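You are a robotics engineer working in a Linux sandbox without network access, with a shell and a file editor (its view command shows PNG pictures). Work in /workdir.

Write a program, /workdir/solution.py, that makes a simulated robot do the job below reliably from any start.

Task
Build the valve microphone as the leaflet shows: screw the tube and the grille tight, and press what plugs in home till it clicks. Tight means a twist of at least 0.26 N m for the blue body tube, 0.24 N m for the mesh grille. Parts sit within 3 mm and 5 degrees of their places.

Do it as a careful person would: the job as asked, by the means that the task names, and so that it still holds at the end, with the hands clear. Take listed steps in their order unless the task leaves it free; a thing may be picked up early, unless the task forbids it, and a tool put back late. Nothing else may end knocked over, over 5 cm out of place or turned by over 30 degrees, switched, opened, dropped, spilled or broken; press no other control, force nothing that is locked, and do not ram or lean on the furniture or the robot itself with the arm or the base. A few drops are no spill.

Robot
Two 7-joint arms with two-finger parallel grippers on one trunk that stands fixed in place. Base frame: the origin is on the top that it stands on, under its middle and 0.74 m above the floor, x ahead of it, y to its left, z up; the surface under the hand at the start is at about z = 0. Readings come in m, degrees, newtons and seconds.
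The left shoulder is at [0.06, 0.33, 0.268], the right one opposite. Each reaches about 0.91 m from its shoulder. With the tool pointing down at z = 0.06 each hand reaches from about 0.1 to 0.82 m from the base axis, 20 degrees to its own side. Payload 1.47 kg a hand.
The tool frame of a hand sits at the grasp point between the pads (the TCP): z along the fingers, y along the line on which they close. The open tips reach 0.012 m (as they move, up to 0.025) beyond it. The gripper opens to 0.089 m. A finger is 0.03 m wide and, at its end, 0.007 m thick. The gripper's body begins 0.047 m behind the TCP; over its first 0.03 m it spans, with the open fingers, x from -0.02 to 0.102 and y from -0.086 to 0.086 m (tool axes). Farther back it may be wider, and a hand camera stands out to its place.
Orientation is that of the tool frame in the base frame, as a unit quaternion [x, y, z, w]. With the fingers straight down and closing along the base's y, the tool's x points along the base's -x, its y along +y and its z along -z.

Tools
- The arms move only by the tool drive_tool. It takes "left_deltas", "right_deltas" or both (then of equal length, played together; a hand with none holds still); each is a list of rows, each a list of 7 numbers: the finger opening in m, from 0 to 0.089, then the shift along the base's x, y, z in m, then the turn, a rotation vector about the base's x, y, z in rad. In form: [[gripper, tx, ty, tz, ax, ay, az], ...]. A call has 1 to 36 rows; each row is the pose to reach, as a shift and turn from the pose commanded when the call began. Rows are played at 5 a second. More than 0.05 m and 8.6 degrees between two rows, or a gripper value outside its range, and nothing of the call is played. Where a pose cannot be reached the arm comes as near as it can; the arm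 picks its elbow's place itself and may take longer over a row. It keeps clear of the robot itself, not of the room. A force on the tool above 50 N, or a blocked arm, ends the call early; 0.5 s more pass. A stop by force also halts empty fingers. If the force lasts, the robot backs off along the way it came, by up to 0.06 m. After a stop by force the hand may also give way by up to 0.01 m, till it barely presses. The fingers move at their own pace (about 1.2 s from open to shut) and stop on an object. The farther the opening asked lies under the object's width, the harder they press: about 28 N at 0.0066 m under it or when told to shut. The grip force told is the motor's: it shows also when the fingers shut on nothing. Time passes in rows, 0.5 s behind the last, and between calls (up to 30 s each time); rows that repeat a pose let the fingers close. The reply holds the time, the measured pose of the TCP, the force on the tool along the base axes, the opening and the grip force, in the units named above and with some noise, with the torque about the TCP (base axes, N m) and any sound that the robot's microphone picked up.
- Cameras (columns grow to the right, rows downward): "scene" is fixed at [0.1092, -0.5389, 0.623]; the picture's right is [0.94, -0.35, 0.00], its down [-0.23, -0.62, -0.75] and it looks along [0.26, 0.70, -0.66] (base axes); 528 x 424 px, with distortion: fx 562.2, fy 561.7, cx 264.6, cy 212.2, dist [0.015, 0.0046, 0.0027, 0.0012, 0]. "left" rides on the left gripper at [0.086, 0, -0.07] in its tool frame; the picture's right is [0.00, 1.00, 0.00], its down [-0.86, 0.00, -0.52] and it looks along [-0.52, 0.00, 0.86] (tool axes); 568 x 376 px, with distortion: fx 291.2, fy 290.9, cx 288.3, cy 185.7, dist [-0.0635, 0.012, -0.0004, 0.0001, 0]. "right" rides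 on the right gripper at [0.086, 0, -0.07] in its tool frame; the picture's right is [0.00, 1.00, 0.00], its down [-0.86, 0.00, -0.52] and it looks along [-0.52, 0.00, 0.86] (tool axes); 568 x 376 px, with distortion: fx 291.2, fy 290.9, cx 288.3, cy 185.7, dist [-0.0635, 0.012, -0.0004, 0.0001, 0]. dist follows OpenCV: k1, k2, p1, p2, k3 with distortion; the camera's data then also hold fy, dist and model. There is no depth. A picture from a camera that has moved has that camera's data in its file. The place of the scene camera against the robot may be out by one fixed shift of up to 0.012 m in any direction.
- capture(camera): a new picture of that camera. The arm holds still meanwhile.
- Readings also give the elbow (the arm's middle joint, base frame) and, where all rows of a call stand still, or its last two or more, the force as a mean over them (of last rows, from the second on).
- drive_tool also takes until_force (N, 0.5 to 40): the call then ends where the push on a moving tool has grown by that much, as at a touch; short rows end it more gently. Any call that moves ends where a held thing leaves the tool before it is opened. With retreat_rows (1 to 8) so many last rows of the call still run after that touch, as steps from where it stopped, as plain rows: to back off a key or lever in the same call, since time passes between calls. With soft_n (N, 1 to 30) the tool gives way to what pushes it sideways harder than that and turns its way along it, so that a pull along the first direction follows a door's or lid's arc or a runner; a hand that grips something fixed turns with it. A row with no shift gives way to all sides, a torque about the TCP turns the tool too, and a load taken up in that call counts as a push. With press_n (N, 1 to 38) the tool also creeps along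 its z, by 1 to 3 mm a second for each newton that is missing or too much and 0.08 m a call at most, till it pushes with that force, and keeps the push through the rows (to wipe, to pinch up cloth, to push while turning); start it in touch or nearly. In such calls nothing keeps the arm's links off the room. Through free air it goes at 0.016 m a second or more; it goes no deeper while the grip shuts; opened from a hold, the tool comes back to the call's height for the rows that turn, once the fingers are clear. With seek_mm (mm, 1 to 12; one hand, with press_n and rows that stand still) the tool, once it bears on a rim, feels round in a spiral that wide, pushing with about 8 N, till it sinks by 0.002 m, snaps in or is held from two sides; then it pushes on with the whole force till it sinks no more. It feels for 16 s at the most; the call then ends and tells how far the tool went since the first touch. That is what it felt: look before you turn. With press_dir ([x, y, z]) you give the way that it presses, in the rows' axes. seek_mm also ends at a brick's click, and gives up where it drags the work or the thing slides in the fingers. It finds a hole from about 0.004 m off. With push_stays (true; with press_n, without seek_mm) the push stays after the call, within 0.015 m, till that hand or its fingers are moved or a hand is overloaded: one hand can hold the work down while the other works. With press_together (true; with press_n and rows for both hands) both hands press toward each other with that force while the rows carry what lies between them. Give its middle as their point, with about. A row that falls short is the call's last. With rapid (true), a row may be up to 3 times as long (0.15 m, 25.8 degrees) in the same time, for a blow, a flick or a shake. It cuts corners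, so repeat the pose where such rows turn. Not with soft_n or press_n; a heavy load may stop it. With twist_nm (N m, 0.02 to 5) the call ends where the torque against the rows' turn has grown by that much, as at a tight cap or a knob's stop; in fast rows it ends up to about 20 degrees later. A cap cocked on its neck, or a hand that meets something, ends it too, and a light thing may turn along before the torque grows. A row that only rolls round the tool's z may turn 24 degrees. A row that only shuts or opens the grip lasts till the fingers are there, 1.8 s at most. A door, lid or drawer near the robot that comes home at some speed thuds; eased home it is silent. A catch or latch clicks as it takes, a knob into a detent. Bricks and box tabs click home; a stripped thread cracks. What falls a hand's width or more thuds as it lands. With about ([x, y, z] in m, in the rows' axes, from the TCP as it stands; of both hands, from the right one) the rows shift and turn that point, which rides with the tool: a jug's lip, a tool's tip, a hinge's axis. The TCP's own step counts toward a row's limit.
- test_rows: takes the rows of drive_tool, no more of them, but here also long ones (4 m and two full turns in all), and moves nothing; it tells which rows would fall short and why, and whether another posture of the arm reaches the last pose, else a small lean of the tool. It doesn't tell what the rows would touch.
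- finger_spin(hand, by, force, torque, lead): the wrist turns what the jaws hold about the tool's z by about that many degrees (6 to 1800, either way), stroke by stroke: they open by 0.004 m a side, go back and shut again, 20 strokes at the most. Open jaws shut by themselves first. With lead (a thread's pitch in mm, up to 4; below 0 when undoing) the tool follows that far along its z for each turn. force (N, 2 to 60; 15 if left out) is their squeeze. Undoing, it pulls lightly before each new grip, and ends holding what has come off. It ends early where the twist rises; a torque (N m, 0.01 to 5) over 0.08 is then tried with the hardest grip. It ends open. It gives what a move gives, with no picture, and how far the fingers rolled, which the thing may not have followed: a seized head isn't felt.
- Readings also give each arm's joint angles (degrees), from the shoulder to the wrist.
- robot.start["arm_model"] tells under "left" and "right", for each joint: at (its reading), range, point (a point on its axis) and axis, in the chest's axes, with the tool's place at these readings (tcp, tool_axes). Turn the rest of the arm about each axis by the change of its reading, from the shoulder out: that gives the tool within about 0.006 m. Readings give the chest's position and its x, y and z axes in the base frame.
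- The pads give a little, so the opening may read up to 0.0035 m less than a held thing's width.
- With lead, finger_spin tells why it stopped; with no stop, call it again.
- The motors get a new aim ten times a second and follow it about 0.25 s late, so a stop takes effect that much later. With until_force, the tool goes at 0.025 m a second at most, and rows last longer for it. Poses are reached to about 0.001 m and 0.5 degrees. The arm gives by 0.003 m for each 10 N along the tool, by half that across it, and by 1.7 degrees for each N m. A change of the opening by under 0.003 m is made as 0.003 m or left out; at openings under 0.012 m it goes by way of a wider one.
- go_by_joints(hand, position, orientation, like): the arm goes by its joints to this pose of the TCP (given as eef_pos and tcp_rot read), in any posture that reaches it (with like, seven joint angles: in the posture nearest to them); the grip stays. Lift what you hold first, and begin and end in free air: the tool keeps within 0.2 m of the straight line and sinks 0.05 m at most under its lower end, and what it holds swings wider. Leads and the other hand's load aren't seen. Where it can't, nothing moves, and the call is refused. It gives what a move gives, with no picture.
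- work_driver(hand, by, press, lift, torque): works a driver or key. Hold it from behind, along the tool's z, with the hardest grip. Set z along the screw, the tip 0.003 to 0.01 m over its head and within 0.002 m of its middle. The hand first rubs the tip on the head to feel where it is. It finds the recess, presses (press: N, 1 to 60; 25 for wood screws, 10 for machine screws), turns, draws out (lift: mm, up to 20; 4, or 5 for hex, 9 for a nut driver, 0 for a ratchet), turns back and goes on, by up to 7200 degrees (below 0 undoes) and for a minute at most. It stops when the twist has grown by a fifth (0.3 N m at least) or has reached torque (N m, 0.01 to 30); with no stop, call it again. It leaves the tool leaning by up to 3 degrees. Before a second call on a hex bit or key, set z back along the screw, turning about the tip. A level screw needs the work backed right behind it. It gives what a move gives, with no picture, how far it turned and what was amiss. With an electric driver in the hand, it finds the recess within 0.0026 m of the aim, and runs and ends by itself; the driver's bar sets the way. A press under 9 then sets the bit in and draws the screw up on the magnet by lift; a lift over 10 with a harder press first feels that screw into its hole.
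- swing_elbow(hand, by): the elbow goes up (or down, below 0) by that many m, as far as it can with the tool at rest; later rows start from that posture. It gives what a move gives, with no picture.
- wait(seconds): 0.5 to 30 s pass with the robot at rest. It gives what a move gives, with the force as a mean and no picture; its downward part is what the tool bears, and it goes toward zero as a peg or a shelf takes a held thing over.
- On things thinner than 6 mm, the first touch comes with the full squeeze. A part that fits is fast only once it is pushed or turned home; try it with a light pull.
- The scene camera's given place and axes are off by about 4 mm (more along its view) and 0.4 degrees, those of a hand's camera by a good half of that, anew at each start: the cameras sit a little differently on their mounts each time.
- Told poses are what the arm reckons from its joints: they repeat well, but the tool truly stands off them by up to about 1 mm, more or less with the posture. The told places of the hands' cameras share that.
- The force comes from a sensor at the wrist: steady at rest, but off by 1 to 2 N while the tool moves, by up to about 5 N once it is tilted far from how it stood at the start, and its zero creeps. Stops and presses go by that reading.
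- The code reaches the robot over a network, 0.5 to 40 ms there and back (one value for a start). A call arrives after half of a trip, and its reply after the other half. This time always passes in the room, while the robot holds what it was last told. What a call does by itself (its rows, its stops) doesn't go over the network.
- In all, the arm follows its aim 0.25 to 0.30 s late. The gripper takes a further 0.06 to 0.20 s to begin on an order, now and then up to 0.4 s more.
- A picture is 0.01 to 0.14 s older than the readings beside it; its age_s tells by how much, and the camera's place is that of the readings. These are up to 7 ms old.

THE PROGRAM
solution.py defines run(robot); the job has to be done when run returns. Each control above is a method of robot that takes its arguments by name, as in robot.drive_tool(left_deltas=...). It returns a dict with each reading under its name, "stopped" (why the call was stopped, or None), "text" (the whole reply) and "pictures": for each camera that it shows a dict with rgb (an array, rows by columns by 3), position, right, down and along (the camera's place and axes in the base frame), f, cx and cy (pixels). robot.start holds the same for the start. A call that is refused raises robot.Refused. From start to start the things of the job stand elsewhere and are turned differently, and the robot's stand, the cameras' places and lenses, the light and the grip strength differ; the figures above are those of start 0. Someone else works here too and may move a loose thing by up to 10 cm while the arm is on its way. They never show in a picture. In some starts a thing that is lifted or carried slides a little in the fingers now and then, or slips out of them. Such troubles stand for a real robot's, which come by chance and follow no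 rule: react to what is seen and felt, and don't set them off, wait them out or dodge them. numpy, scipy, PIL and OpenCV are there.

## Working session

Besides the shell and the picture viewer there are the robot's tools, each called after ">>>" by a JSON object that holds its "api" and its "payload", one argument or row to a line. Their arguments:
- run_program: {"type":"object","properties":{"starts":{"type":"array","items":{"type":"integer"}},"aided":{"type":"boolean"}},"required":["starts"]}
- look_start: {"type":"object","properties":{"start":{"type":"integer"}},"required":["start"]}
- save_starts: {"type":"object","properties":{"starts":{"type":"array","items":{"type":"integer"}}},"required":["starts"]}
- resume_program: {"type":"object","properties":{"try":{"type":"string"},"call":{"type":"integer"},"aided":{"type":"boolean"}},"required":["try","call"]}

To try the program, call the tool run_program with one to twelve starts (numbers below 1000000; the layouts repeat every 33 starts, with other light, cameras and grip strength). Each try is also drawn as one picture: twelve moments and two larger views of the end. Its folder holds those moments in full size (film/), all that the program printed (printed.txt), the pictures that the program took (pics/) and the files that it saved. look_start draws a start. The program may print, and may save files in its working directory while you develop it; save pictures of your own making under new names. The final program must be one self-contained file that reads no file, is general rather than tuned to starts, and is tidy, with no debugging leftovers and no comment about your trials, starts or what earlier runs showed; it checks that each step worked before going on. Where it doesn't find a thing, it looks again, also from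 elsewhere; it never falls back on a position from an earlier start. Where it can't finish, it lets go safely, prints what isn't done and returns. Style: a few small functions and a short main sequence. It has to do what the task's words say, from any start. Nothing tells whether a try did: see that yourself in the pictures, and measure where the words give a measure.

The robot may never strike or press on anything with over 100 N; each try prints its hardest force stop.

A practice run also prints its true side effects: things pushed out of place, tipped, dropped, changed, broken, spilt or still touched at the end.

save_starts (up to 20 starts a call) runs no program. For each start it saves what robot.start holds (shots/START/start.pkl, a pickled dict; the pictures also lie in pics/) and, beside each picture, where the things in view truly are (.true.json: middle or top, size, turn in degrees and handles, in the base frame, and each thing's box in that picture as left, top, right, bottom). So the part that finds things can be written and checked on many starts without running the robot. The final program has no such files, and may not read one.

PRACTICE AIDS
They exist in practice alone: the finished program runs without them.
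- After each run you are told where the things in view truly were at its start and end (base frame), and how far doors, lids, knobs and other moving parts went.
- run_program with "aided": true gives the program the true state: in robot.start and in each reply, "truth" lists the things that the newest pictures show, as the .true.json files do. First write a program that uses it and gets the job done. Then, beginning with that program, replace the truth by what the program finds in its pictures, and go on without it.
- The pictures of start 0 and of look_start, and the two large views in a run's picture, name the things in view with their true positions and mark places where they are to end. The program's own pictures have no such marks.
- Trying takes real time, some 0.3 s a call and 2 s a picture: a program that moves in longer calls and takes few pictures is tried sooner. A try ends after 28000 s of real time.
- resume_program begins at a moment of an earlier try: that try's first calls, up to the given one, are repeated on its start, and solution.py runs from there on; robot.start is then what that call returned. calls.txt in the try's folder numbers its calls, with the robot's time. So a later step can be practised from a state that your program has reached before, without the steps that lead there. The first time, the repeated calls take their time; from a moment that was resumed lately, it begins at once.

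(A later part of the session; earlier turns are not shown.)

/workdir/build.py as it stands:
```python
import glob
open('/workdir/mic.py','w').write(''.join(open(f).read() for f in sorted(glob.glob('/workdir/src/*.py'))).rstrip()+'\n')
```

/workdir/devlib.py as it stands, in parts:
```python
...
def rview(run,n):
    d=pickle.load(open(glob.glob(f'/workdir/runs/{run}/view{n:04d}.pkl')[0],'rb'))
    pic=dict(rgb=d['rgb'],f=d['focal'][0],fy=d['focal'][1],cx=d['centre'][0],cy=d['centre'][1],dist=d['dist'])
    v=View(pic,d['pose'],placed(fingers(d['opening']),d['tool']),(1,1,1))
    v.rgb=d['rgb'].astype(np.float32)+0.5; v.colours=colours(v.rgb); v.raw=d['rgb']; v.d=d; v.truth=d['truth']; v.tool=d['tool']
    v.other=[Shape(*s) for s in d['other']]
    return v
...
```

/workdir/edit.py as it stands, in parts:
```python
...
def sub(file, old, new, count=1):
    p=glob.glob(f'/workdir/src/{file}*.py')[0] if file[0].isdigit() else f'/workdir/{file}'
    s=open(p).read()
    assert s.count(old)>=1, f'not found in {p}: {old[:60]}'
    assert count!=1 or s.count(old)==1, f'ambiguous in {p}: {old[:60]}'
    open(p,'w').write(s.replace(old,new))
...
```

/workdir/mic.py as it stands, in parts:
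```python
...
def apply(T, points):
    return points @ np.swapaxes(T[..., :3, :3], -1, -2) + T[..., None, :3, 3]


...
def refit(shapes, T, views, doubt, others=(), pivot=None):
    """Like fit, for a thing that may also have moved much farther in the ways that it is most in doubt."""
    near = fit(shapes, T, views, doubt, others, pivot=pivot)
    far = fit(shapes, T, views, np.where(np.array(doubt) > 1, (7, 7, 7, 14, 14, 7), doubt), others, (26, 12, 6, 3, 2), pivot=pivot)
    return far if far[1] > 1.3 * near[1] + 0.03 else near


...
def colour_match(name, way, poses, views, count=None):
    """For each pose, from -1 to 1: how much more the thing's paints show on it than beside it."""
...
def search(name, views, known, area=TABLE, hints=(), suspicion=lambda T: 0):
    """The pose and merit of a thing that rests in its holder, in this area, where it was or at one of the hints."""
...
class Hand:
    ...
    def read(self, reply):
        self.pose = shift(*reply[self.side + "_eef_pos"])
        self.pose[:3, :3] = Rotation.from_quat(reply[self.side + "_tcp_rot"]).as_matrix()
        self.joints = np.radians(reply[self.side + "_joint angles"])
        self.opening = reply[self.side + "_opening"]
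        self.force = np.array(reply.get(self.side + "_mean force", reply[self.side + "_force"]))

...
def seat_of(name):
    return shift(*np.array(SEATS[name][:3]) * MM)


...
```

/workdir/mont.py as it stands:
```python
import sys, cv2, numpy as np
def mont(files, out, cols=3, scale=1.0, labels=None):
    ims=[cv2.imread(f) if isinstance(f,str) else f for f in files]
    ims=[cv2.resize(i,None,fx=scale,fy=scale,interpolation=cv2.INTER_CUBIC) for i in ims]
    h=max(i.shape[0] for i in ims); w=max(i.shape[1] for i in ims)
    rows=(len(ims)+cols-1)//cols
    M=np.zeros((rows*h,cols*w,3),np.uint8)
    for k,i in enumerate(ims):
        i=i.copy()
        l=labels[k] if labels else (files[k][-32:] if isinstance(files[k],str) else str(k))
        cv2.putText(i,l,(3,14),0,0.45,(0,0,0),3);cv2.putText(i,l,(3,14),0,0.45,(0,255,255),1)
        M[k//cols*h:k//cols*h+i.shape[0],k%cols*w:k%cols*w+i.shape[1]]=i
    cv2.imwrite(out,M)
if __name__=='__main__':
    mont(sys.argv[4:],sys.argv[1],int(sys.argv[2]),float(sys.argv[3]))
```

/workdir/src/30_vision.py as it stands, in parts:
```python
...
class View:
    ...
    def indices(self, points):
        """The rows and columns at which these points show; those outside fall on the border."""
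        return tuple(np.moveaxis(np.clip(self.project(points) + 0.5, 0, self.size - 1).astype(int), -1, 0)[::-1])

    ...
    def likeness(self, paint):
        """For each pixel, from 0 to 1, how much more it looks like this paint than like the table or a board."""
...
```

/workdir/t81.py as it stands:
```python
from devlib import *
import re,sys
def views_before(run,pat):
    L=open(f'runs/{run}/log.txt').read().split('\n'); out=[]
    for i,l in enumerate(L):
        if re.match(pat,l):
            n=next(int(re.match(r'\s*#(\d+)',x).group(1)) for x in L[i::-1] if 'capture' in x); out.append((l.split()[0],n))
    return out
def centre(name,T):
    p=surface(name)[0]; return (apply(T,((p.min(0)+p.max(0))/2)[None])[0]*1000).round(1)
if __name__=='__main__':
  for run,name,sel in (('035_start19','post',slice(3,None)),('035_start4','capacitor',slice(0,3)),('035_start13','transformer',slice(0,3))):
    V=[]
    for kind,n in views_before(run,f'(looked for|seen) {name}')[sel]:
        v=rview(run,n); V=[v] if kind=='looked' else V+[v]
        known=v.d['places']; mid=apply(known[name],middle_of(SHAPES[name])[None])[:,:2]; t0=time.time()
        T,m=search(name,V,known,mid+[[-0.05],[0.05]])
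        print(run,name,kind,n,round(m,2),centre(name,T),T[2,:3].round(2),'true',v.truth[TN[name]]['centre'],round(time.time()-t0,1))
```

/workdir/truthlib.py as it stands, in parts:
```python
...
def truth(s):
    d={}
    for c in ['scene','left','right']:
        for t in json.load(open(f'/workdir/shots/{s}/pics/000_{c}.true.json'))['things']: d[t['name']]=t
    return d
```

```bash
cd /workdir && export OMP_NUM_THREADS=1 OPENBLAS_NUM_THREADS=1 && cat > t88.py <<'EOF'
from devlib import *
import sys
ims=[]
for a in sys.argv[1:]:
    run,n=a.split(':'); v=rview(run,int(n))
    im=cv2.resize(v.raw[...,::-1],None,fx=1.15,fy=1.15,interpolation=cv2.INTER_CUBIC)
    ims.append((255*(im/255.)**0.8).astype(np.uint8))
if len(ims)%2: ims.append(0*ims[0])
cv2.imwrite('v/a.png',np.vstack([np.hstack(ims[k:k+2]) for k in range(0,len(ims),2)]))
EOF
ls runs/038_start29/view07[12]*; python t88.py 038_start29:721 038_start29:728; python - <<'EOF'
import json,glob
for s in range(33):
    for f in glob.glob(f'/workdir/shots/{s}/pics/*scene*.true.json'):
        d=json.load(open(f)); d=d if isinstance(d,list) else d.get('things',d)
        for t in d:
            if 'leaflet' in t['name']: print(s,t.get('centre',t.get('middle')),t.get('size'),t.get('yaw',t.get('turn')),end=' | ')
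EOF
```

```text
runs/038_start29/view0711.pkl
runs/038_start29/view0716.pkl
runs/038_start29/view0721.pkl
runs/038_start29/view0728.pkl
0 [0.606, 0.234, 0.133] [0.42, 0.193, 0.265] -87.0 | 1 [0.598, -0.003, 0.133] [0.42, 0.193, 0.265] -91.0 | 2 [0.597, 0.231, 0.133] [0.42, 0.193, 0.265] -89.0 | 3 [0.596, 0.016, 0.133] [0.42, 0.193, 0.265] -88.0 | 4 [0.556, 0.163, 0.133] [0.42, 0.193, 0.265] -91.0 | 5 [0.495, -0.02, 0.133] [0.42, 0.193, 0.265] -86.0 | 6 [0.594, -0.048, 0.133] [0.42, 0.193, 0.265] -95.0 | 7 [0.556, -0.04, 0.133] [0.42, 0.193, 0.265] -94.0 | 8 [0.606, 0.062, 0.133] [0.42, 0.193, 0.265] -93.0 | 9 [0.573, -0.066, 0.133] [0.42, 0.193, 0.265] -86.0 | 10 [0.596, 0.209, 0.133] [0.42, 0.193, 0.265] -93.0 | 11 [0.61, -0.078, 0.133] [0.42, 0.193, 0.265] -84.0 | 12 [0.623, 0.105, 0.133] [0.42, 0.193, 0.265] -89.0 | 13 [0.595, -0.024, 0.133] [0.42, 0.193, 0.265] -96.0 | 14 [0.616, -0.111, 0.133] [0.42, 0.193, 0.265] -90.0 | 15 [0.62, -0.026, 0.133] [0.42, 0.193, 0.265] -89.0 | 16 [0.613, -0.05, 0.133] [0.42, 0.193, 0.265] -91.0 | 17 [0.596, -0.041, 0.133] [0.42, 0.193, 0.265] -90.0 | 18 [0.613, -0.128, 0.133] [0.42, 0.193, 0.265] -90.0 | 19 [0.594, 0.212, 0.133] [0.42, 0.193, 0.265] -79.0 | 20 [0.556, 0.21, 0.133] [0.42, 0.193, 0.265] -86.0 | 21 [0.594, -0.072, 0.133] [0.42, 0.193, 0.265] -87.0 | 22 [0.626, -0.109, 0.133] [0.42, 0.193, 0.265] -93.0 | 23 [0.541, -0.106, 0.133] [0.42, 0.193, 0.265] -79.0 | 24 [0.614, -0.028, 0.133] [0.42, 0.193, 0.265] -90.0 | 25 [0.576, -0.1, 0.133] [0.42, 0.193, 0.265] -96.0 | 26 [0.593, 0.1, 0.133] [0.42, 0.193, 0.265] -90.0 | 27 [0.607, -0.097, 0.133] [0.42, 0.193, 0.265] -87.0 | 28 [0.606, -0.032, 0.133] [0.42, 0.193, 0.265] -90.0 | 29 [0.573, -0.03, 0.133] [0.42, 0.193, 0.265] -89.0 | 30 [0.627, 0.188, 0.133] [0.42, 0.193, 0.265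] -92.0 | 31 [0.536, -0.063, 0.133] [0.42, 0.193, 0.265] -93.0 | 32 [0.527, 0.208, 0.133] [0.42, 0.193, 0.265] -95.0 | 
```

View /workdir/v/a.png

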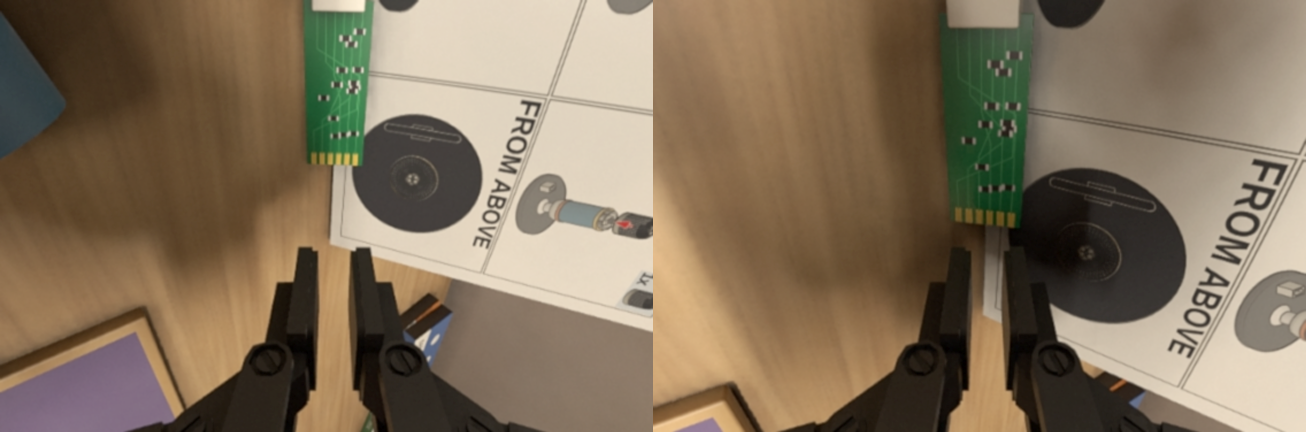

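```bash
cd /workdir && cat runs/03[578]*/log.txt | grep "^TROUBLE" | sed 's/left\|right/X/' | sort | uniq -c | sort -rn; ls -d runs/03[578]* | wc -l; cat > t91.py <<'EOF'
import re,glob
for f in sorted(glob.glob('runs/03[3-8]*/log.txt')):
    L=open(f).read().split('\n')
    for i,l in enumerate(L):
        m=re.match(r'TROUBLE no hand reaches the (.*)',l)
        if m:
            p=next((k for k in L[i::-1] if re.match(r'(found|looked for|seen) '+m[1],k)),'')
            print(f.split('/')[1],re.sub(r'\s+',' ',p)[:140])
EOF
python t91.py
```

```text
     12 TROUBLE the X hand met something on its way
      7 TROUBLE the post did not click home
      5 TROUBLE the fingers did not close on the post as they should
      5 TROUBLE no hand reaches the circuit board
      4 TROUBLE the fingers did not close on the circuit board as they should
      4 TROUBLE the circuit board slipped from the fingers
      4 TROUBLE the capsule did not click home
      4 TROUBLE the X arm finds no way
      4 TROUBLE the X arm did not get where it should
      4 TROUBLE no hand can bring the post to its place
      3 TROUBLE the post did not go in
      3 TROUBLE the fingers did not close on the capacitor as they should
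      3 TROUBLE the brass ring slipped from the fingers
      2 TROUBLE the post slipped from the fingers
      2 TROUBLE the fingers did not close on the rubber ring as they should
      2 TROUBLE the circuit board did not go in
      2 TROUBLE the capsule is not where it was
      2 TROUBLE the X arm was stopped on its way
      2 TROUBLE no hand reaches the capacitor
      1 TROUBLE the valve slipped from the fingers
      1 TROUBLE the valve did not go in
      1 TROUBLE the transformer slipped from the fingers
      1 TROUBLE the transformer or the base doesn't show where it should
      1 TROUBLE the grille is not where it was
      1 TROUBLE the grille did not get tight
      1 TROUBLE the fingers did not close on the grille as they should
      1 TROUBLE the circuit board is not where it was
      1 TROUBLE the capsule did not go in
      1 TROUBLE the capacitor is not where it was
      1 TROUBLE the base or a part on it is not where it was
      1 TROUBLE no hand reaches the transformer
      1 TROUBLE no hand reaches the post
      1 TROUBLE no hand can bring the circuit board to its place
36
033_start1 found post 0.38 c=[ 514.1 -556.5 4.4] tilt=89.7 TRUE [216. -6. 63.] tilt=0 yaw=-44.0
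033_start1 found post 0.38 c=[507.7 153.6 4.7] tilt=90.4 TRUE [216. -6. 63.] tilt=0 yaw=-44.0
033_start18 found grille 0.67 c=[ 331.1 -461.3 34.7] tilt=91.4 TRUE [ 331. -460. 35.] tilt=90 yaw=10.0
033_start18 looked for grille 0.56 c=[ 330.7 -459.2 35.6] tilt=89.1 TRUE [ 331. -460. 36.] tilt=90 yaw=10.0
033_start18 looked for grille 0.58 c=[ 330.6 -460.3 33.5] tilt=89.1 TRUE [ 331. -460. 36.] tilt=90 yaw=10.0
033_start19 looked for post 0.60 c=[306.6 60.3 -3.7] tilt=97.6 TRUE [304. 49. 16.] tilt=90 yaw=101.0
033_start9 looked for post 0.55 c=[ 492.6 -219.4 5.3] tilt=90.7 TRUE [ 370. -297. 72.] tilt=0 yaw=-90.0
034_start0 found valve 0.33 c=[106.5 354.6 8.5] tilt=88.6 TRUE [265. 497. 37.] tilt=0 yaw=-94.0
034_start14 found post 0.40 c=[ 531. -260.8 5.1] tilt=90.5 TRUE [421. -2. 63.] tilt=0 yaw=-73.0
035_start13 looked for transformer 0.70 c=[268.7 149.3 6.9] tilt=90.8 TRUE [267. 144. 16.] tilt=90 yaw=89.0
035_start4 looked for capacitor 0.61 c=[279.7 456.2 6.7] tilt=93.4 TRUE [280. 457. 15.] tilt=90 yaw=-106.0
035_start4 found capacitor 0.72 c=[279.1 457. 4. ] tilt=99.7 TRUE [280. 457. 15.] tilt=90 yaw=-106.0
035_start7 looked for post 0.78 c=[283.4 197.4 13. ] tilt=98.0 TRUE [285. 198. 13.] tilt=90 yaw=83.0
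038_start29 found circuit board 0.74 c=[ 473.7 -131.8 5.2] tilt=86.7 TRUE [ 472. -131. 11.] tilt=89 yaw=-178.0
038_start29 found circuit board 0.74 c=[ 473.8 -131.2 5.4] tilt=86.8 TRUE [ 472. -131. 11.] tilt=89 yaw=-178.0
038_start29 found circuit board 0.66 c=[ 474.6 -130.6 5.1] tilt=86.7 TRUE [ 472. -131. 11.] tilt=89 yaw=-178.0
038_start29 found circuit board 0.47 c=[ 473.3 -131.5 8.5] tilt=89.4 TRUE [ 473. -132. 11.] tilt=89 yaw=-178.0
038_start36 looked for circuit board 0.79 c=[422.9 141.1 9.3] tilt=88.1 TRUE [424. 140. 9.] tilt=88 yaw=176.0
```

```bash
cd /workdir && cat > t92.py <<'EOF'
import re,glob,sys,numpy as np
name=sys.argv[1]
for f in sorted(glob.glob('runs/03[5-9]*/log.txt')+glob.glob('runs/04*/log.txt')):
    out=[];kind=''
    for l in open(f):
        if l.startswith('choices '+name): kind=re.sub(r'np.float64|[\' ]','',l.split(name)[1].strip())
        m=re.match(r'entered '+name+r' (\S+) c=\[([^]]*)\] tilt=(\S+) TRUE \[([^]]*)\] tilt=(\d+)',l)
        if m: out.append(f'{kind} h={m[1]} err={(np.array(m[4].split(),float)-np.array(m[2].split(),float)).round()} t={min(int(m[5]),180-int(m[5]))}')
        m=re.match(r'sought '+name+r' (\d+)',l)
        if m: out.append('n='+m[1])
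        if l.startswith('TROUBLE the '+name+' did'): out.append('X')
    if out: print(f.split('/')[1],' '.join(out)[:230])
EOF
python t92.py post
```

```text
035_start10 (right,(6.15),0.0,(13.9,0),14) h=-0.11 err=[1. 0. 0.] t=0 n=0
035_start11 (right,(1.98),1.5,(13.9,-14),14) h=20.53 err=[-0.  0.  1.] t=0 n=7
035_start13 (right,(3.97),2.33,(7.8,60),8) h=18.70 err=[-0.  1.  0.] t=1 n=5
035_start14 (right,(4.0),2.33,(7.8,60),8) h=17.46 err=[-0. -0.  1.] t=1 n=5
035_start18 (right,(2.61),1.5,(13.9,-14),14) h=8.36 err=[ 1. -1.  1.] t=1 n=0
035_start19 (right,(9.01),2.17,(7.8,45),8) h=22.23 err=[ 1.  2. -2.] t=2 X (right,(9.01),2.17,(7.8,45),8) h=22.01 err=[ 1.  3. -0.] t=5 X (right,(9.01),2.17,(7.8,45),8) h=7.65 err=[ 2.  6. -2.] t=10 n=0 X
035_start2 (left,(3.82),2.17,(13.9,45),14) h=20.65 err=[ 0. -2.  1.] t=3 X (left,(3.82),2.17,(13.9,45),14) h=21.32 err=[ 0. -0. -0.] t=1 n=10
035_start4 (left,(5.46),2.17,(7.8,-45),8) h=8.70 err=[ 0. -2.  0.] t=0 n=0
035_start6 (right,(1.99),1.5,(13.9,-14),14) h=0.28 err=[ 1.  1. -0.] t=1 n=0
035_start7 (right,(1.97),1.5,(13.9,-14),14) h=22.25 err=[0. 0. 1.] t=6 n=35 X (right,(1.97),1.5,(13.9,-14),14) h=0.54 err=[ 0. -4.  2.] t=8 n=0 X (right,(1.97),1.5,(13.9,-14),14) h=-1.34 err=[-1. -8.  3.] t=11 n=0 X (left,(13.89),5.66,(13.9,
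035_start8 (right,(2.02),1.5,(13.9,-14),14) h=20.45 err=[-0. -0. -0.] t=1 n=4
037_start16 (right,(1.98),1.5,(13.9,-14),14) h=20.41 err=[-0. -1. -0.] t=0 n=2
037_start17 (right,(1.99),1.5,(13.9,-14),14) h=1.06 err=[-1. -1. -0.] t=0 n=0
037_start19 (left,(7.62),2.17,(7.8,45),8) h=-1.59 err=[ 1. 16.  4.] t=15 n=0 X (left,(7.62),2.17,(7.8,45),8) h=-1.00 err=[ 2. 22.  7.] t=22 n=0 X
037_start20 (left,(5.44),2.17,(7.8,-45),8) h=19.58 err=[ 0.  1. -0.] t=0 n=5
037_start22 (right,(1.99),1.5,(13.9,-14),14) h=1.84 err=[ 0.  1. -0.] t=1 n=0
037_start23 (right,(1.93),1.5,(13.9,-14),14) h=20.51 err=[ 0.  1. -1.] t=0 n=6
037_start24 (left,(3.76),1.5,(13.9,-14),14) h=0.77 err=[ 0. -1.  0.] t=0 n=0
037_start30 (left,(4.71),2.33,(7.8,-60),8) h=-0.38 err=[-0. -0.  1.] t=1 n=0
037_start32 (right,(3.97),2.33,(7.8,60),8) h=1.14 err=[-0.  1. -1.] t=0 n=0
037_start9 (right,(1.97),1.5,(13.9,-14),14) h=2.70 err=[ 0.  0. -2.] t=1 n=0
038_start15 (right,(1.98),1.5,(13.9,-14),14) h=1.33 err=[ 0. -0. -0.] t=0 n=0
038_start19 (left,(8.46),2.17,(7.8,45),8) h=-1.90 err=[ 3. 20.  3.] t=18 n=0 X
038_start25 (right,(2.93),1.5,(13.9,-14),14) h=1.74 err=[-1. -0. -1.] t=0 n=0
038_start26 (right,(2.01),1.5,(13.9,-14),14) h=22.32 err=[ 0. -0. -0.] t=1 n=6
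038_start27 (left,(3.77),1.5,(13.9,-14),14) h=1.19 err=[ 0. -1. -0.] t=1 n=0
038_start28 (right,(4.01),2.33,(7.8,60),8) h=19.73 err=[0. 1. 0.] t=0 n=7
038_start31 (right,(1.95),1.5,(13.9,-14),14) h=1.42 err=[ 0.  0. -1.] t=1 n=0
038_start33 (right,(2.08),1.5,(13.9,-14),14) h=2.14 err=[ 0. -0. -1.] t=0 n=0
038_start34 (right,(2.01),1.5,(13.9,-14),14) h=18.93 err=[-0. -1.  0.] t=0 n=4
038_start36 (right,(4.04),2.33,(7.8,60),8) h=19.38 err=[-2.  0. -1.] t=0 n=4
038_start38 (right,(1.94),1.5,(13.9,-14),14) h=1.80 err=[ 1.  0. -1.] t=0 n=0
```

```bash
cd /workdir && grep -h "^spun\|^fell\|^DONE brass\|^DONE pop\|^DONE caps\|^DONE post" runs/03[3-8]*/log.txt | sed 's/c=\[[^]]*\] tilt=[0-9.]* //; s/TRUE \[ *[-0-9.]* *[-0-9.]* */z=/; s/ yaw.*//' | sort | uniq -c; grep -h "finger_spin" runs/03[78]*/log.txt | sed 's/.*g=[0-9.]* //' | sed 's/[0-9]\+ strokes/N strokes/' | cut -c1-210 | awk 'NR%8==0'; grep -h "finger_spin" runs/03[3-8]*/log.txt | grep -o "rolled [0-9]*\|by [0-9]* deg" | awk '{print $2}' | sort -n | tr '\n' ' '
```

```text
     49 DONE brass ring z=152.] tilt=0
     49 DONE capsule z=186.] tilt=0
     36 DONE pop screen z=177.] tilt=0
     36 DONE post z=77.] tilt=0
     41 fell rubber ring z=66.] tilt=0
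      1 fell rubber ring z=71.] tilt=13
      1 fell rubber ring z=72.] tilt=15
      1 fell rubber ring z=73.] tilt=16
      4 fell rubber ring z=74.] tilt=17
      1 fell rubber ring z=74.] tilt=18
     44 spun grille z=189.] tilt=0
      1 spun grille z=191.] tilt=0
     49 spun tube z=117.] tilt=0
fingers rolled: 700.0 | strokes: 6 | stopped: the twist at the wrist rose to the torque asked for
fingers rolled: 717.0 | strokes: 7 | stopped: the twist at the wrist rose to the torque asked for
fingers rolled: 731.0 | strokes: 7 | stopped: the twist at the wrist rose to the torque asked for
fingers rolled: 716.0 | strokes: 7 | stopped: the twist at the wrist rose to the torque asked for
fingers rolled: 736.0 | strokes: 7 | stopped: the twist at the wrist rose to the torque asked for
```

```bash
cd /workdir && cat > t93.py <<'EOF'
import re,glob,pickle,numpy as np
for f in sorted(glob.glob('runs/03[3-8]*/log.txt')):
    t=open(f).read()
    m=re.search(r'fell rubber ring.*TRUE (.*) yaw',t)
    if m and 'tilt=0' not in m[1] or re.search(r'spun grille.*191\.\]',t):
        d=pickle.load(open(sorted(glob.glob(f.replace('log.txt','view*.pkl')))[-1],'rb'))['truth']
        print(f.split('/')[1],m[1],'END',[(k,round(d[k]['centre'][2]*1000),d[k]['tilt']) for k in ('rubber ring','blue body tube','mesh grille')],re.findall(r'entered tube (\S+)',t),re.findall(r'sought tube (\d+)',t),re.findall(r'laid tube (\S+ \S+)',t))
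print(sorted(int(x) for f in glob.glob('runs/03[3-8]*/log.txt') for x in re.findall(r'fingers rolled: (\d+)',open(f).read())))
EOF
python t93.py
```

```text
035_start2 [269. 226.  73.] tilt=16 END [('rubber ring', 65, 0), ('blue body tube', 117, 0), ('mesh grille', 189, 0)] ['8.18'] ['2'] ['5.43 3.19']
035_start4 [264. 184.  72.] tilt=15 END [('rubber ring', 65, 0), ('blue body tube', 117, 0), ('mesh grille', 189, 0)] ['3.79'] ['0'] ['5.58 3.69']
035_start6 [294. -51.  74.] tilt=17 END [('rubber ring', 65, 0), ('blue body tube', 117, 0), ('mesh grille', 189, 0)] ['4.06'] ['0'] ['6.10 4.06']
035_start7 [317. -40.  74.] tilt=18 END [('rubber ring', 65, 0), ('blue body tube', 117, 0), ('mesh grille', 189, 0)] ['8.77'] ['3'] ['6.15 3.78']
037_start17 [292. -52.  71.] tilt=13 END [('rubber ring', 65, 0), ('blue body tube', 117, 0), ('mesh grille', 189, 0)] ['4.14'] ['0'] ['6.94 4.14']
037_start24 [251. -39.  74.] tilt=17 END [('rubber ring', 65, 0), ('blue body tube', 117, 0), ('mesh grille', 189, 0)] ['9.26'] ['6'] ['6.09 3.86']
037_start32 [194. 171.  66.] tilt=0 END [('rubber ring', 65, 0), ('blue body tube', 117, 0), ('mesh grille', 189, 0)] ['3.89'] ['0'] ['6.80 3.79']
038_start25 [268. -65.  74.] tilt=17 END [('rubber ring', 65, 0), ('blue body tube', 117, 0), ('mesh grille', 189, 0)] ['9.48'] ['4'] ['7.10 4.58']
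038_start34 [364.  62.  74.] tilt=17 END [('rubber ring', 65, 0), ('blue body tube', 117, 0), ('mesh grille', 189, 0)] ['3.96'] ['0'] ['6.56 3.96']
[0, 17, 20, 679, 679, 680, 680, 688, 688, 688, 688, 688, 689, 689, 689, 689, 690, 690, 690, 697, 699, 699, 699, 700, 700, 700, 704, 709, 709, 710, 712, 715, 716, 716, 716, 716, 716, 716, 716, 716, 717, 717, 717, 717, 717, 717, 718, 721, 722, 722, 722, 722, 722, 722, 722, 724, 725, 725, 725, 725, 725, 726, 726, 726, 726, 726, 726, 726, 726, 726, 726, 727, 727, 727, 727, 727, 727, 727, 727, 728, 728, 731, 731, 731, 732, 735, 735, 735, 735, 736, 736, 738, 742, 742, 748, 759]
```

```bash
cd /workdir && cp -r src src_ctx10a && cat t85.py | head -40; cat t86.py; cat edit.py; cat t77.py | head -30
```

```text
# feel_load right after the pick, own view only: error of tilt and centre against truth
from t81 import *
import mic
out=[]
for i,run in enumerate(sorted(r.split('/')[1] for r in glob.glob('runs/03[457]_start*'))):
    if i%2!=int(sys.argv[2]): continue
    L=open(f'runs/{run}/log.txt').read().split('\n')
    for k,l in enumerate(L):
        if l.startswith('in hand') and 'capture' in L[k-1] and not L[k+1].startswith('relate'):
            n=int(re.match(r'\s*#(\d+)',L[k-1]).group(1)); v=rview(run,n); d=v.d; name=d['load']
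            if not name or TN[name] not in v.truth: continue
            h=Hand.__new__(Hand); h.held=d['held']; h.load=name; h.opening=d['opening']; h.pose=d['tool']; h.width=h.opening
            before=h.pose@h.held
            try: feel_load(h,[v])
            except Trouble: continue
            t=v.truth[TN[name]]; T=h.pose@h.held
            f=lambda T:(norm(centre(name,T)-np.array(t['centre'])*1000), np.degrees(np.arccos(np.clip(T[2,2],-1,1)))-t['tilt'])
            out.append((name,run,n,*f(T),*f(before)))
pickle.dump(out,open(f'/tmp/feel_{sys.argv[1]}_{sys.argv[2]}.pkl','wb'))
import pickle,sys,numpy as np,glob
R={t:sum([pickle.load(open(f,'rb')) for f in sorted(glob.glob(f'/tmp/feel_{t}_*.pkl'))],[]) for t in sys.argv[1:]}
for name in dict.fromkeys(r[0] for r in R[sys.argv[-1]]):
    s=f'{name:14s}'
    for t,rows in [('prior',[r[:3]+r[5:] for r in R[sys.argv[-1]]])]+list(R.items()):
        e=np.array([r[3:5] for r in rows if r[0]==name]); e=e[abs(e[:,1])<60]
        s+=f' | {t}: n={len(e)} pos {np.sqrt((e[:,0]**2).mean()):.1f} >4:{(e[:,0]>4).sum():2d} tilt {np.sqrt((e[:,1]**2).mean()):.1f} >3:{(abs(e[:,1])>3).sum():2d}'
    print(s)
import glob
def sub(file, old, new, count=1):
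    p=glob.glob(f'/workdir/src/{file}*.py')[0] if file[0].isdigit() else f'/workdir/{file}'
    s=open(p).read()
    assert s.count(old)>=1, f'not found in {p}: {old[:60]}'
    assert count!=1 or s.count(old)==1, f'ambiguous in {p}: {old[:60]}'
    open(p,'w').write(s.replace(old,new))
def between(file, start, end, new):
    p=glob.glob(f'/workdir/src/{file}*.py')[0] if file[0].isdigit() else f'/workdir/{file}'
    s=open(p).read(); assert s.count(start)==1, f'{start} x{s.count(start)}'; i=s.index(start); j=s.index(end,i+1) if end else len(s)
    open(p,'w').write(s[:i]+new+s[j:])
from devlib import *
import json,sys,mic
def bench_for(s):
    st=pickle.load(open(f'shots/{s}/start.pkl','rb'))
    class R: start=st
    b=Bench(R); th={}
    for f in glob.glob(f'shots/{s}/pics/*.true.json'):
        th.update({t['name']:t for t in json.load(open(f))['things']})
    t=th['microphone base']; b.places['base']=shift(*t['centre'][:2])@turn('z',t['yaw']-90)
    b.clutter.bare=b.clutter.cells[...,0]<0.47; b.clutter.update([],b.shapes())
    return b,t
if __name__=='__main__':
  for s in range(33):
    b,t=bench_for(s); out=[]
    for name in SEATS:
        f=[min(fitting_costs(b,h,name).values()) for h in b.hands]
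        if min(f)>2: out.append(f'{name} {f[0]:.0f}/{f[1]:.0f}')
        b.fitted[name]=seat_of(name)
    print(s,t['centre'][:2],t['yaw'],'r=%.0f'%(1000*norm(b.places['base'][:2,3]-b.hands[0].arm.points[0,:2])),'; '.join(out),flush=True)
```

```bash
cd /workdir && export OMP_NUM_THREADS=1 OPENBLAS_NUM_THREADS=1 && sed -i "s/03\[457\]_start/03[4578]_start/" t85.py && python build.py && (time (python t85.py old 0 & python t85.py old 1; wait)) 2>&1 | grep real && python - <<'EOF'
from edit import *
sub('30','np.where(np.array(doubt) > 1, (7, 7, 7, 14, 14, 7), doubt)','[4 * d if d > 1 else d for d in doubt]')
EOF
python build.py && (python t85.py x4 0 & python t85.py x4 1; wait) && python t86.py old x4
```

```text
real	1m2.714s
transformer    | prior: n=140 pos 1.7 >4: 2 tilt 4.9 >3:30 | old: n=140 pos 1.6 >4: 1 tilt 4.8 >3:39 | x4: n=140 pos 1.6 >4: 1 tilt 4.8 >3:39
capacitor      | prior: n=155 pos 1.3 >4: 2 tilt 2.0 >3: 9 | old: n=155 pos 1.3 >4: 2 tilt 1.7 >3: 4 | x4: n=155 pos 1.3 >4: 2 tilt 1.7 >3: 4
valve          | prior: n=119 pos 2.1 >4: 2 tilt 2.2 >3: 6 | old: n=119 pos 1.7 >4: 1 tilt 1.6 >3:12 | x4: n=119 pos 1.7 >4: 1 tilt 1.6 >3:12
circuit board  | prior: n=68 pos 1.3 >4: 2 tilt 1.1 >3: 1 | old: n=68 pos 1.7 >4: 1 tilt 1.1 >3: 2 | x4: n=68 pos 1.4 >4: 1 tilt 1.2 >3: 3
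rubber ring    | prior: n=50 pos 1.2 >4: 0 tilt 0.9 >3: 1 | old: n=50 pos 1.0 >4: 0 tilt 0.6 >3: 0 | x4: n=50 pos 1.0 >4: 0 tilt 0.6 >3: 0
tube           | prior: n=119 pos 1.7 >4: 1 tilt 0.5 >3: 1 | old: n=119 pos 0.9 >4: 0 tilt 0.3 >3: 0 | x4: n=119 pos 0.9 >4: 0 tilt 0.3 >3: 0
brass ring     | prior: n=44 pos 1.2 >4: 0 tilt 0.7 >3: 0 | old: n=44 pos 1.0 >4: 0 tilt 0.6 >3: 0 | x4: n=44 pos 1.0 >4: 0 tilt 0.6 >3: 0
capsule        | prior: n=62 pos 1.3 >4: 0 tilt 1.5 >3: 3 | old: n=62 pos 1.3 >4: 0 tilt 1.7 >3: 5 | x4: n=62 pos 1.3 >4: 0 tilt 1.7 >3: 5
grille         | prior: n=112 pos 1.6 >4: 0 tilt 1.0 >3: 2 | old: n=112 pos 1.3 >4: 0 tilt 0.9 >3: 0 | x4: n=112 pos 1.3 >4: 0 tilt 0.9 >3: 0
post           | prior: n=55 pos 1.9 >4: 1 tilt 0.4 >3: 0 | old: n=55 pos 2.6 >4: 1 tilt 2.3 >3: 1 | x4: n=55 pos 1.9 >4: 1 tilt 0.8 >3: 0
pop screen     | prior: n=35 pos 1.2 >4: 0 tilt 0.4 >3: 0 | old: n=35 pos 1.4 >4: 0 tilt 0.7 >3: 0 | x4: n=35 pos 1.4 >4: 0 tilt 0.7 >3: 0
```

```bash
cd /workdir && cat > t94.py <<'EOF'
import re,glob,numpy as np,collections
D=collections.defaultdict(list)
for f in sorted(glob.glob('runs/03[4-9]*/log.txt')):
    for l in open(f):
        m=re.match(r'(found|looked for) ([a-z ]+) ([\d.]+) c=\[([^]]*)\] tilt=(\S+) TRUE \[([^]]*)\] tilt=(\d+)',l)
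        if m and 'board' not in m[2].replace('circuit board','') and m[2]!='base':
            ok=np.linalg.norm(np.array(m[4].split(),float)-np.array(m[6].split(),float))<15
            D[m[2],float(m[5])<8,bool(ok)].append(float(m[3]))
for k in sorted(D):
    v=np.array(D[k]); print(k[0],'standing' if k[1] else 'lying','TRUE ' if k[2] else 'FALSE',len(v),np.percentile(v,[0,5,25,50,100]).round(2) if len(v)>9 else np.sort(v))
EOF
python t94.py
```

```text
brass ring lying TRUE  39 [0.72 0.73 0.76 0.79 0.88]
brass ring standing TRUE  97 [0.48 0.72 0.77 0.8  0.91]
capacitor lying FALSE 1 [0.57]
capacitor lying TRUE  129 [0.57 0.68 0.72 0.77 0.84]
capsule lying TRUE  155 [0.47 0.62 0.69 0.73 0.86]
capsule standing TRUE  11 [0.81 0.82 0.82 0.83 0.93]
circuit board lying FALSE 2 [0.18 0.32]
circuit board lying TRUE  154 [0.3  0.66 0.71 0.75 0.85]
grille lying FALSE 1 [0.29]
grille lying TRUE  144 [0.32 0.5  0.57 0.59 0.81]
grille standing TRUE  21 [0.43 0.52 0.54 0.56 0.74]
pop screen standing TRUE  174 [0.42 0.52 0.63 0.68 0.91]
post lying FALSE 3 [0.21 0.4  0.43]
post lying TRUE  32 [0.5  0.55 0.65 0.73 0.89]
post standing FALSE 3 [0.33 0.38 0.46]
post standing TRUE  157 [0.28 0.47 0.57 0.66 0.92]
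rubber ring lying TRUE  42 [0.71 0.74 0.78 0.81 0.9 ]
rubber ring standing TRUE  99 [0.72 0.76 0.8  0.85 0.92]
transformer lying TRUE  104 [0.36 0.6  0.66 0.71 0.79]
transformer standing TRUE  2 [0.33 0.46]
tube lying FALSE 2 [0.43 0.53]
tube lying TRUE  124 [0.55 0.6  0.65 0.68 0.81]
tube standing TRUE  4 [0.58 0.6  0.64 0.67]
valve lying FALSE 1 [0.33]
valve lying TRUE  91 [0.3  0.48 0.53 0.57 0.68]
valve standing FALSE 1 [0.35]
valve standing TRUE  19 [0.31 0.38 0.5  0.58 0.69]
```

```bash
cd /workdir && export OMP_NUM_THREADS=1 OPENBLAS_NUM_THREADS=1 && grep -n "def likeness" -A14 src/30_vision.py; grep -n "def without" -A22 src/30_vision.py; cat > t95.py <<'EOF'
from devlib import *
rows=[]
for run in sorted(r.split('/')[1] for r in glob.glob('runs/03[3-8]_start*')):
    L=open(f'runs/{run}/log.txt').read().split('\n'); caps=[]
    for l in L:
        m=re.match(r'  #(\d+) capture',l)
        if m: caps.append(int(m[1]))
        if l.startswith('fell rubber'):
            after,before=rview(run,caps[-1]),rview(run,caps[-3])
            B=after.d['places']['base']
            def share(v):
                ring=apply(B,np.array([[0.026*np.cos(a),0.026*np.sin(a),z] for a in np.radians(range(0,360,10)) for z in np.arange(0.063,0.084,0.002)]))
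                at=v.indices(ring); like=(v.likeness('rubber')[at]*~v.blind[at]).reshape(36,-1).max(1)
                return (like>0.5).mean()
            print(run,round(share(after),2),round(share(before),2),'|',round(colour_match('rubber ring',0,(B@seat_of('rubber ring'))[None],[after])[0],2),round(colour_match('rubber ring',0,(B@seat_of('rubber ring'))[None],[before])[0],2),after.truth['rubber ring']['tilt'],end=' ;; ')
EOF
python t95.py | sed 's/_start/_/g' | fold -w 220
```

```text
101:    def likeness(self, paint):
102-        """For each pixel, from 0 to 1, how much more it looks like this paint than like the table or a board."""
103-        if paint not in self.maps:
104-            density = self._density(paint)
105-            ground = sum(d for p, d in self.grounds.items() if p != paint) + self.table * (paint not in self.grounds)
106-            self.maps[paint] = density / (density + self.strange + ground)
107-            if paint == "mesh":
108-                self.maps[paint] = self._weave() * (0.6 + 0.4 * cv2.blur(self.maps[paint], (5, 5)))
109-        return self.maps[paint]
110-
111-
112-def sample(image, pixels):
113-    flat = pixels.reshape(-1, pixels.shape[-2], 2).astype(np.float32)
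114-    values = cv2.remap(image, flat, None, cv2.INTER_LINEAR, borderMode=cv2.BORDER_REPLICATE)
115-    return values.reshape(pixels.shape[:-1] + image.shape[2:])
66:    def without(self, shapes):
67-        """The same view, blind where these shapes stand."""
68-        view = copy(self)
69-        view.blind = self.blind | self.covered(shapes)
70-        return view
71-
72-    def beside(self, shapes, T, screen):
73-        """The same view, with no heed to the edges of these shapes."""
74-        sight, view, lines = Sight(self, shapes, inv(self.pose) @ T, self.fingers + screen, 1), copy(self), np.zeros(self.blind.shape, np.uint8)
75-        along = 3 * sight.normal[:, ::-1] * [1, -1]
76-        cv2.polylines(lines, np.int32(np.rint(np.stack([sight.at - along, sight.at + along], axis=1))), False, 1)
77-        view.fresh = np.float32(distance_transform_edt(1 - lines) / 3).clip(0.2, 1) ** 2
78-        return view
79-
80-    def _density(self, paint):
81-        total = 0
82-        for share, *tone in np.float32(PAINTS[paint]) / 100:
83-            mean, sd = np.reshape(tone, (2, 3))
84-            total = total + share / sd.prod() / 16 * np.exp(-0.5 * np.square((self.colours - mean) / sd) @ np.ones(3, np.float32))
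85-        return total
86-
87-    def _table_density(self):
88-        """How common each pixel's tone is on the table as this picture shows it, with its shadows and its sheen."""
033_1 0.75 0.17 | 0.54 -0.0 0 ;; 033_12 0.61 0.0 | 0.46 -0.0 0 ;; 033_14 0.61 0.17 | 0.45 -0.01 0 ;; 033_18 0.47 0.0 | 0.32 -0.0 0 ;; 033_19 0.81 0.17 | 0.4 0.05 0 ;; 033_21 0.78 0.11 | 0.53 0.01 0 ;; 033_3 0.83 0.22 | 0
.55 0.05 0 ;; 033_9 0.56 0.08 | 0.36 -0.02 0 ;; 034_0 0.64 0.0 | 0.47 -0.0 0 ;; 034_1 0.61 0.28 | 0.35 -0.04 0 ;; 034_12 0.64 0.19 | 0.47 -0.0 0 ;; 034_14 0.69 0.14 | 0.45 0.04 0 ;; 034_21 0.08 0.11 | 0.01 0.01 0 ;; 034_
3 0.78 0.14 | 0.58 0.08 0 ;; 034_5 0.67 0.0 | 0.51 -0.0 0 ;; 035_10 0.67 0.03 | 0.55 0.01 0 ;; 035_11 0.75 0.17 | 0.47 0.07 0 ;; 035_13 0.78 0.19 | 0.48 0.02 0 ;; 035_14 0.64 0.03 | 0.35 -0.0 0 ;; 035_18 0.67 0.03 | 0.4 
-0.0 0 ;; 035_19 0.78 0.14 | 0.51 0.05 0 ;; 035_2 0.81 0.39 | 0.2 0.02 16 ;; 035_4 0.81 0.36 | 0.13 -0.01 15 ;; 035_6 0.83 0.14 | 0.04 0.03 17 ;; 035_7 0.72 0.0 | 0.09 -0.0 18 ;; 035_8 0.69 0.0 | 0.47 -0.0 0 ;; 037_15 0.
67 0.0 | 0.52 -0.0 0 ;; 037_16 0.61 0.14 | 0.37 -0.03 0 ;; 037_17 0.86 0.17 | 0.1 -0.03 13 ;; 037_19 0.83 0.14 | 0.45 0.05 0 ;; 037_20 0.58 0.06 | 0.37 -0.0 0 ;; 037_22 0.81 0.17 | 0.44 0.08 0 ;; 037_23 0.86 0.25 | 0.55 
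0.06 0 ;; 037_24 0.78 0.11 | 0.32 0.02 17 ;; 037_25 0.86 0.22 | 0.43 0.02 0 ;; 037_30 0.69 0.14 | 0.45 -0.01 0 ;; 037_32 0.69 0.03 | 0.43 -0.03 0 ;; 037_9 0.67 0.03 | 0.44 0.0 0 ;; 038_15 0.64 0.0 | 0.45 -0.0 0 ;; 038_19
 0.81 0.14 | 0.4 0.03 0 ;; 038_25 0.86 0.17 | 0.05 0.07 17 ;; 038_26 0.86 0.33 | 0.49 0.04 0 ;; 038_27 0.83 0.28 | 0.38 -0.04 0 ;; 038_28 0.69 0.11 | 0.3 -0.01 0 ;; 038_31 0.64 0.0 | 0.46 -0.0 0 ;; 038_33 0.64 0.0 | 0.4 
0.0 0 ;; 038_34 0.81 0.17 | 0.25 -0.02 17 ;; 038_36 0.78 0.17 | 0.52 0.05 0 ;; 038_38 0.64 0.08 | 0.42 -0.0 0 ;; 
```

```bash
cd /workdir && export OMP_NUM_THREADS=1 OPENBLAS_NUM_THREADS=1 && n=$(grep -B1 "^fell" runs/034_start21/log.txt | grep -o "#[0-9]*" | tr -d '#'); m=$(grep -B1 "^fell" runs/038_start25/log.txt | grep -o "#[0-9]*" | tr -d '#'); python t88.py 034_start21:$n 038_start25:$m
```

```text
(no output)
```

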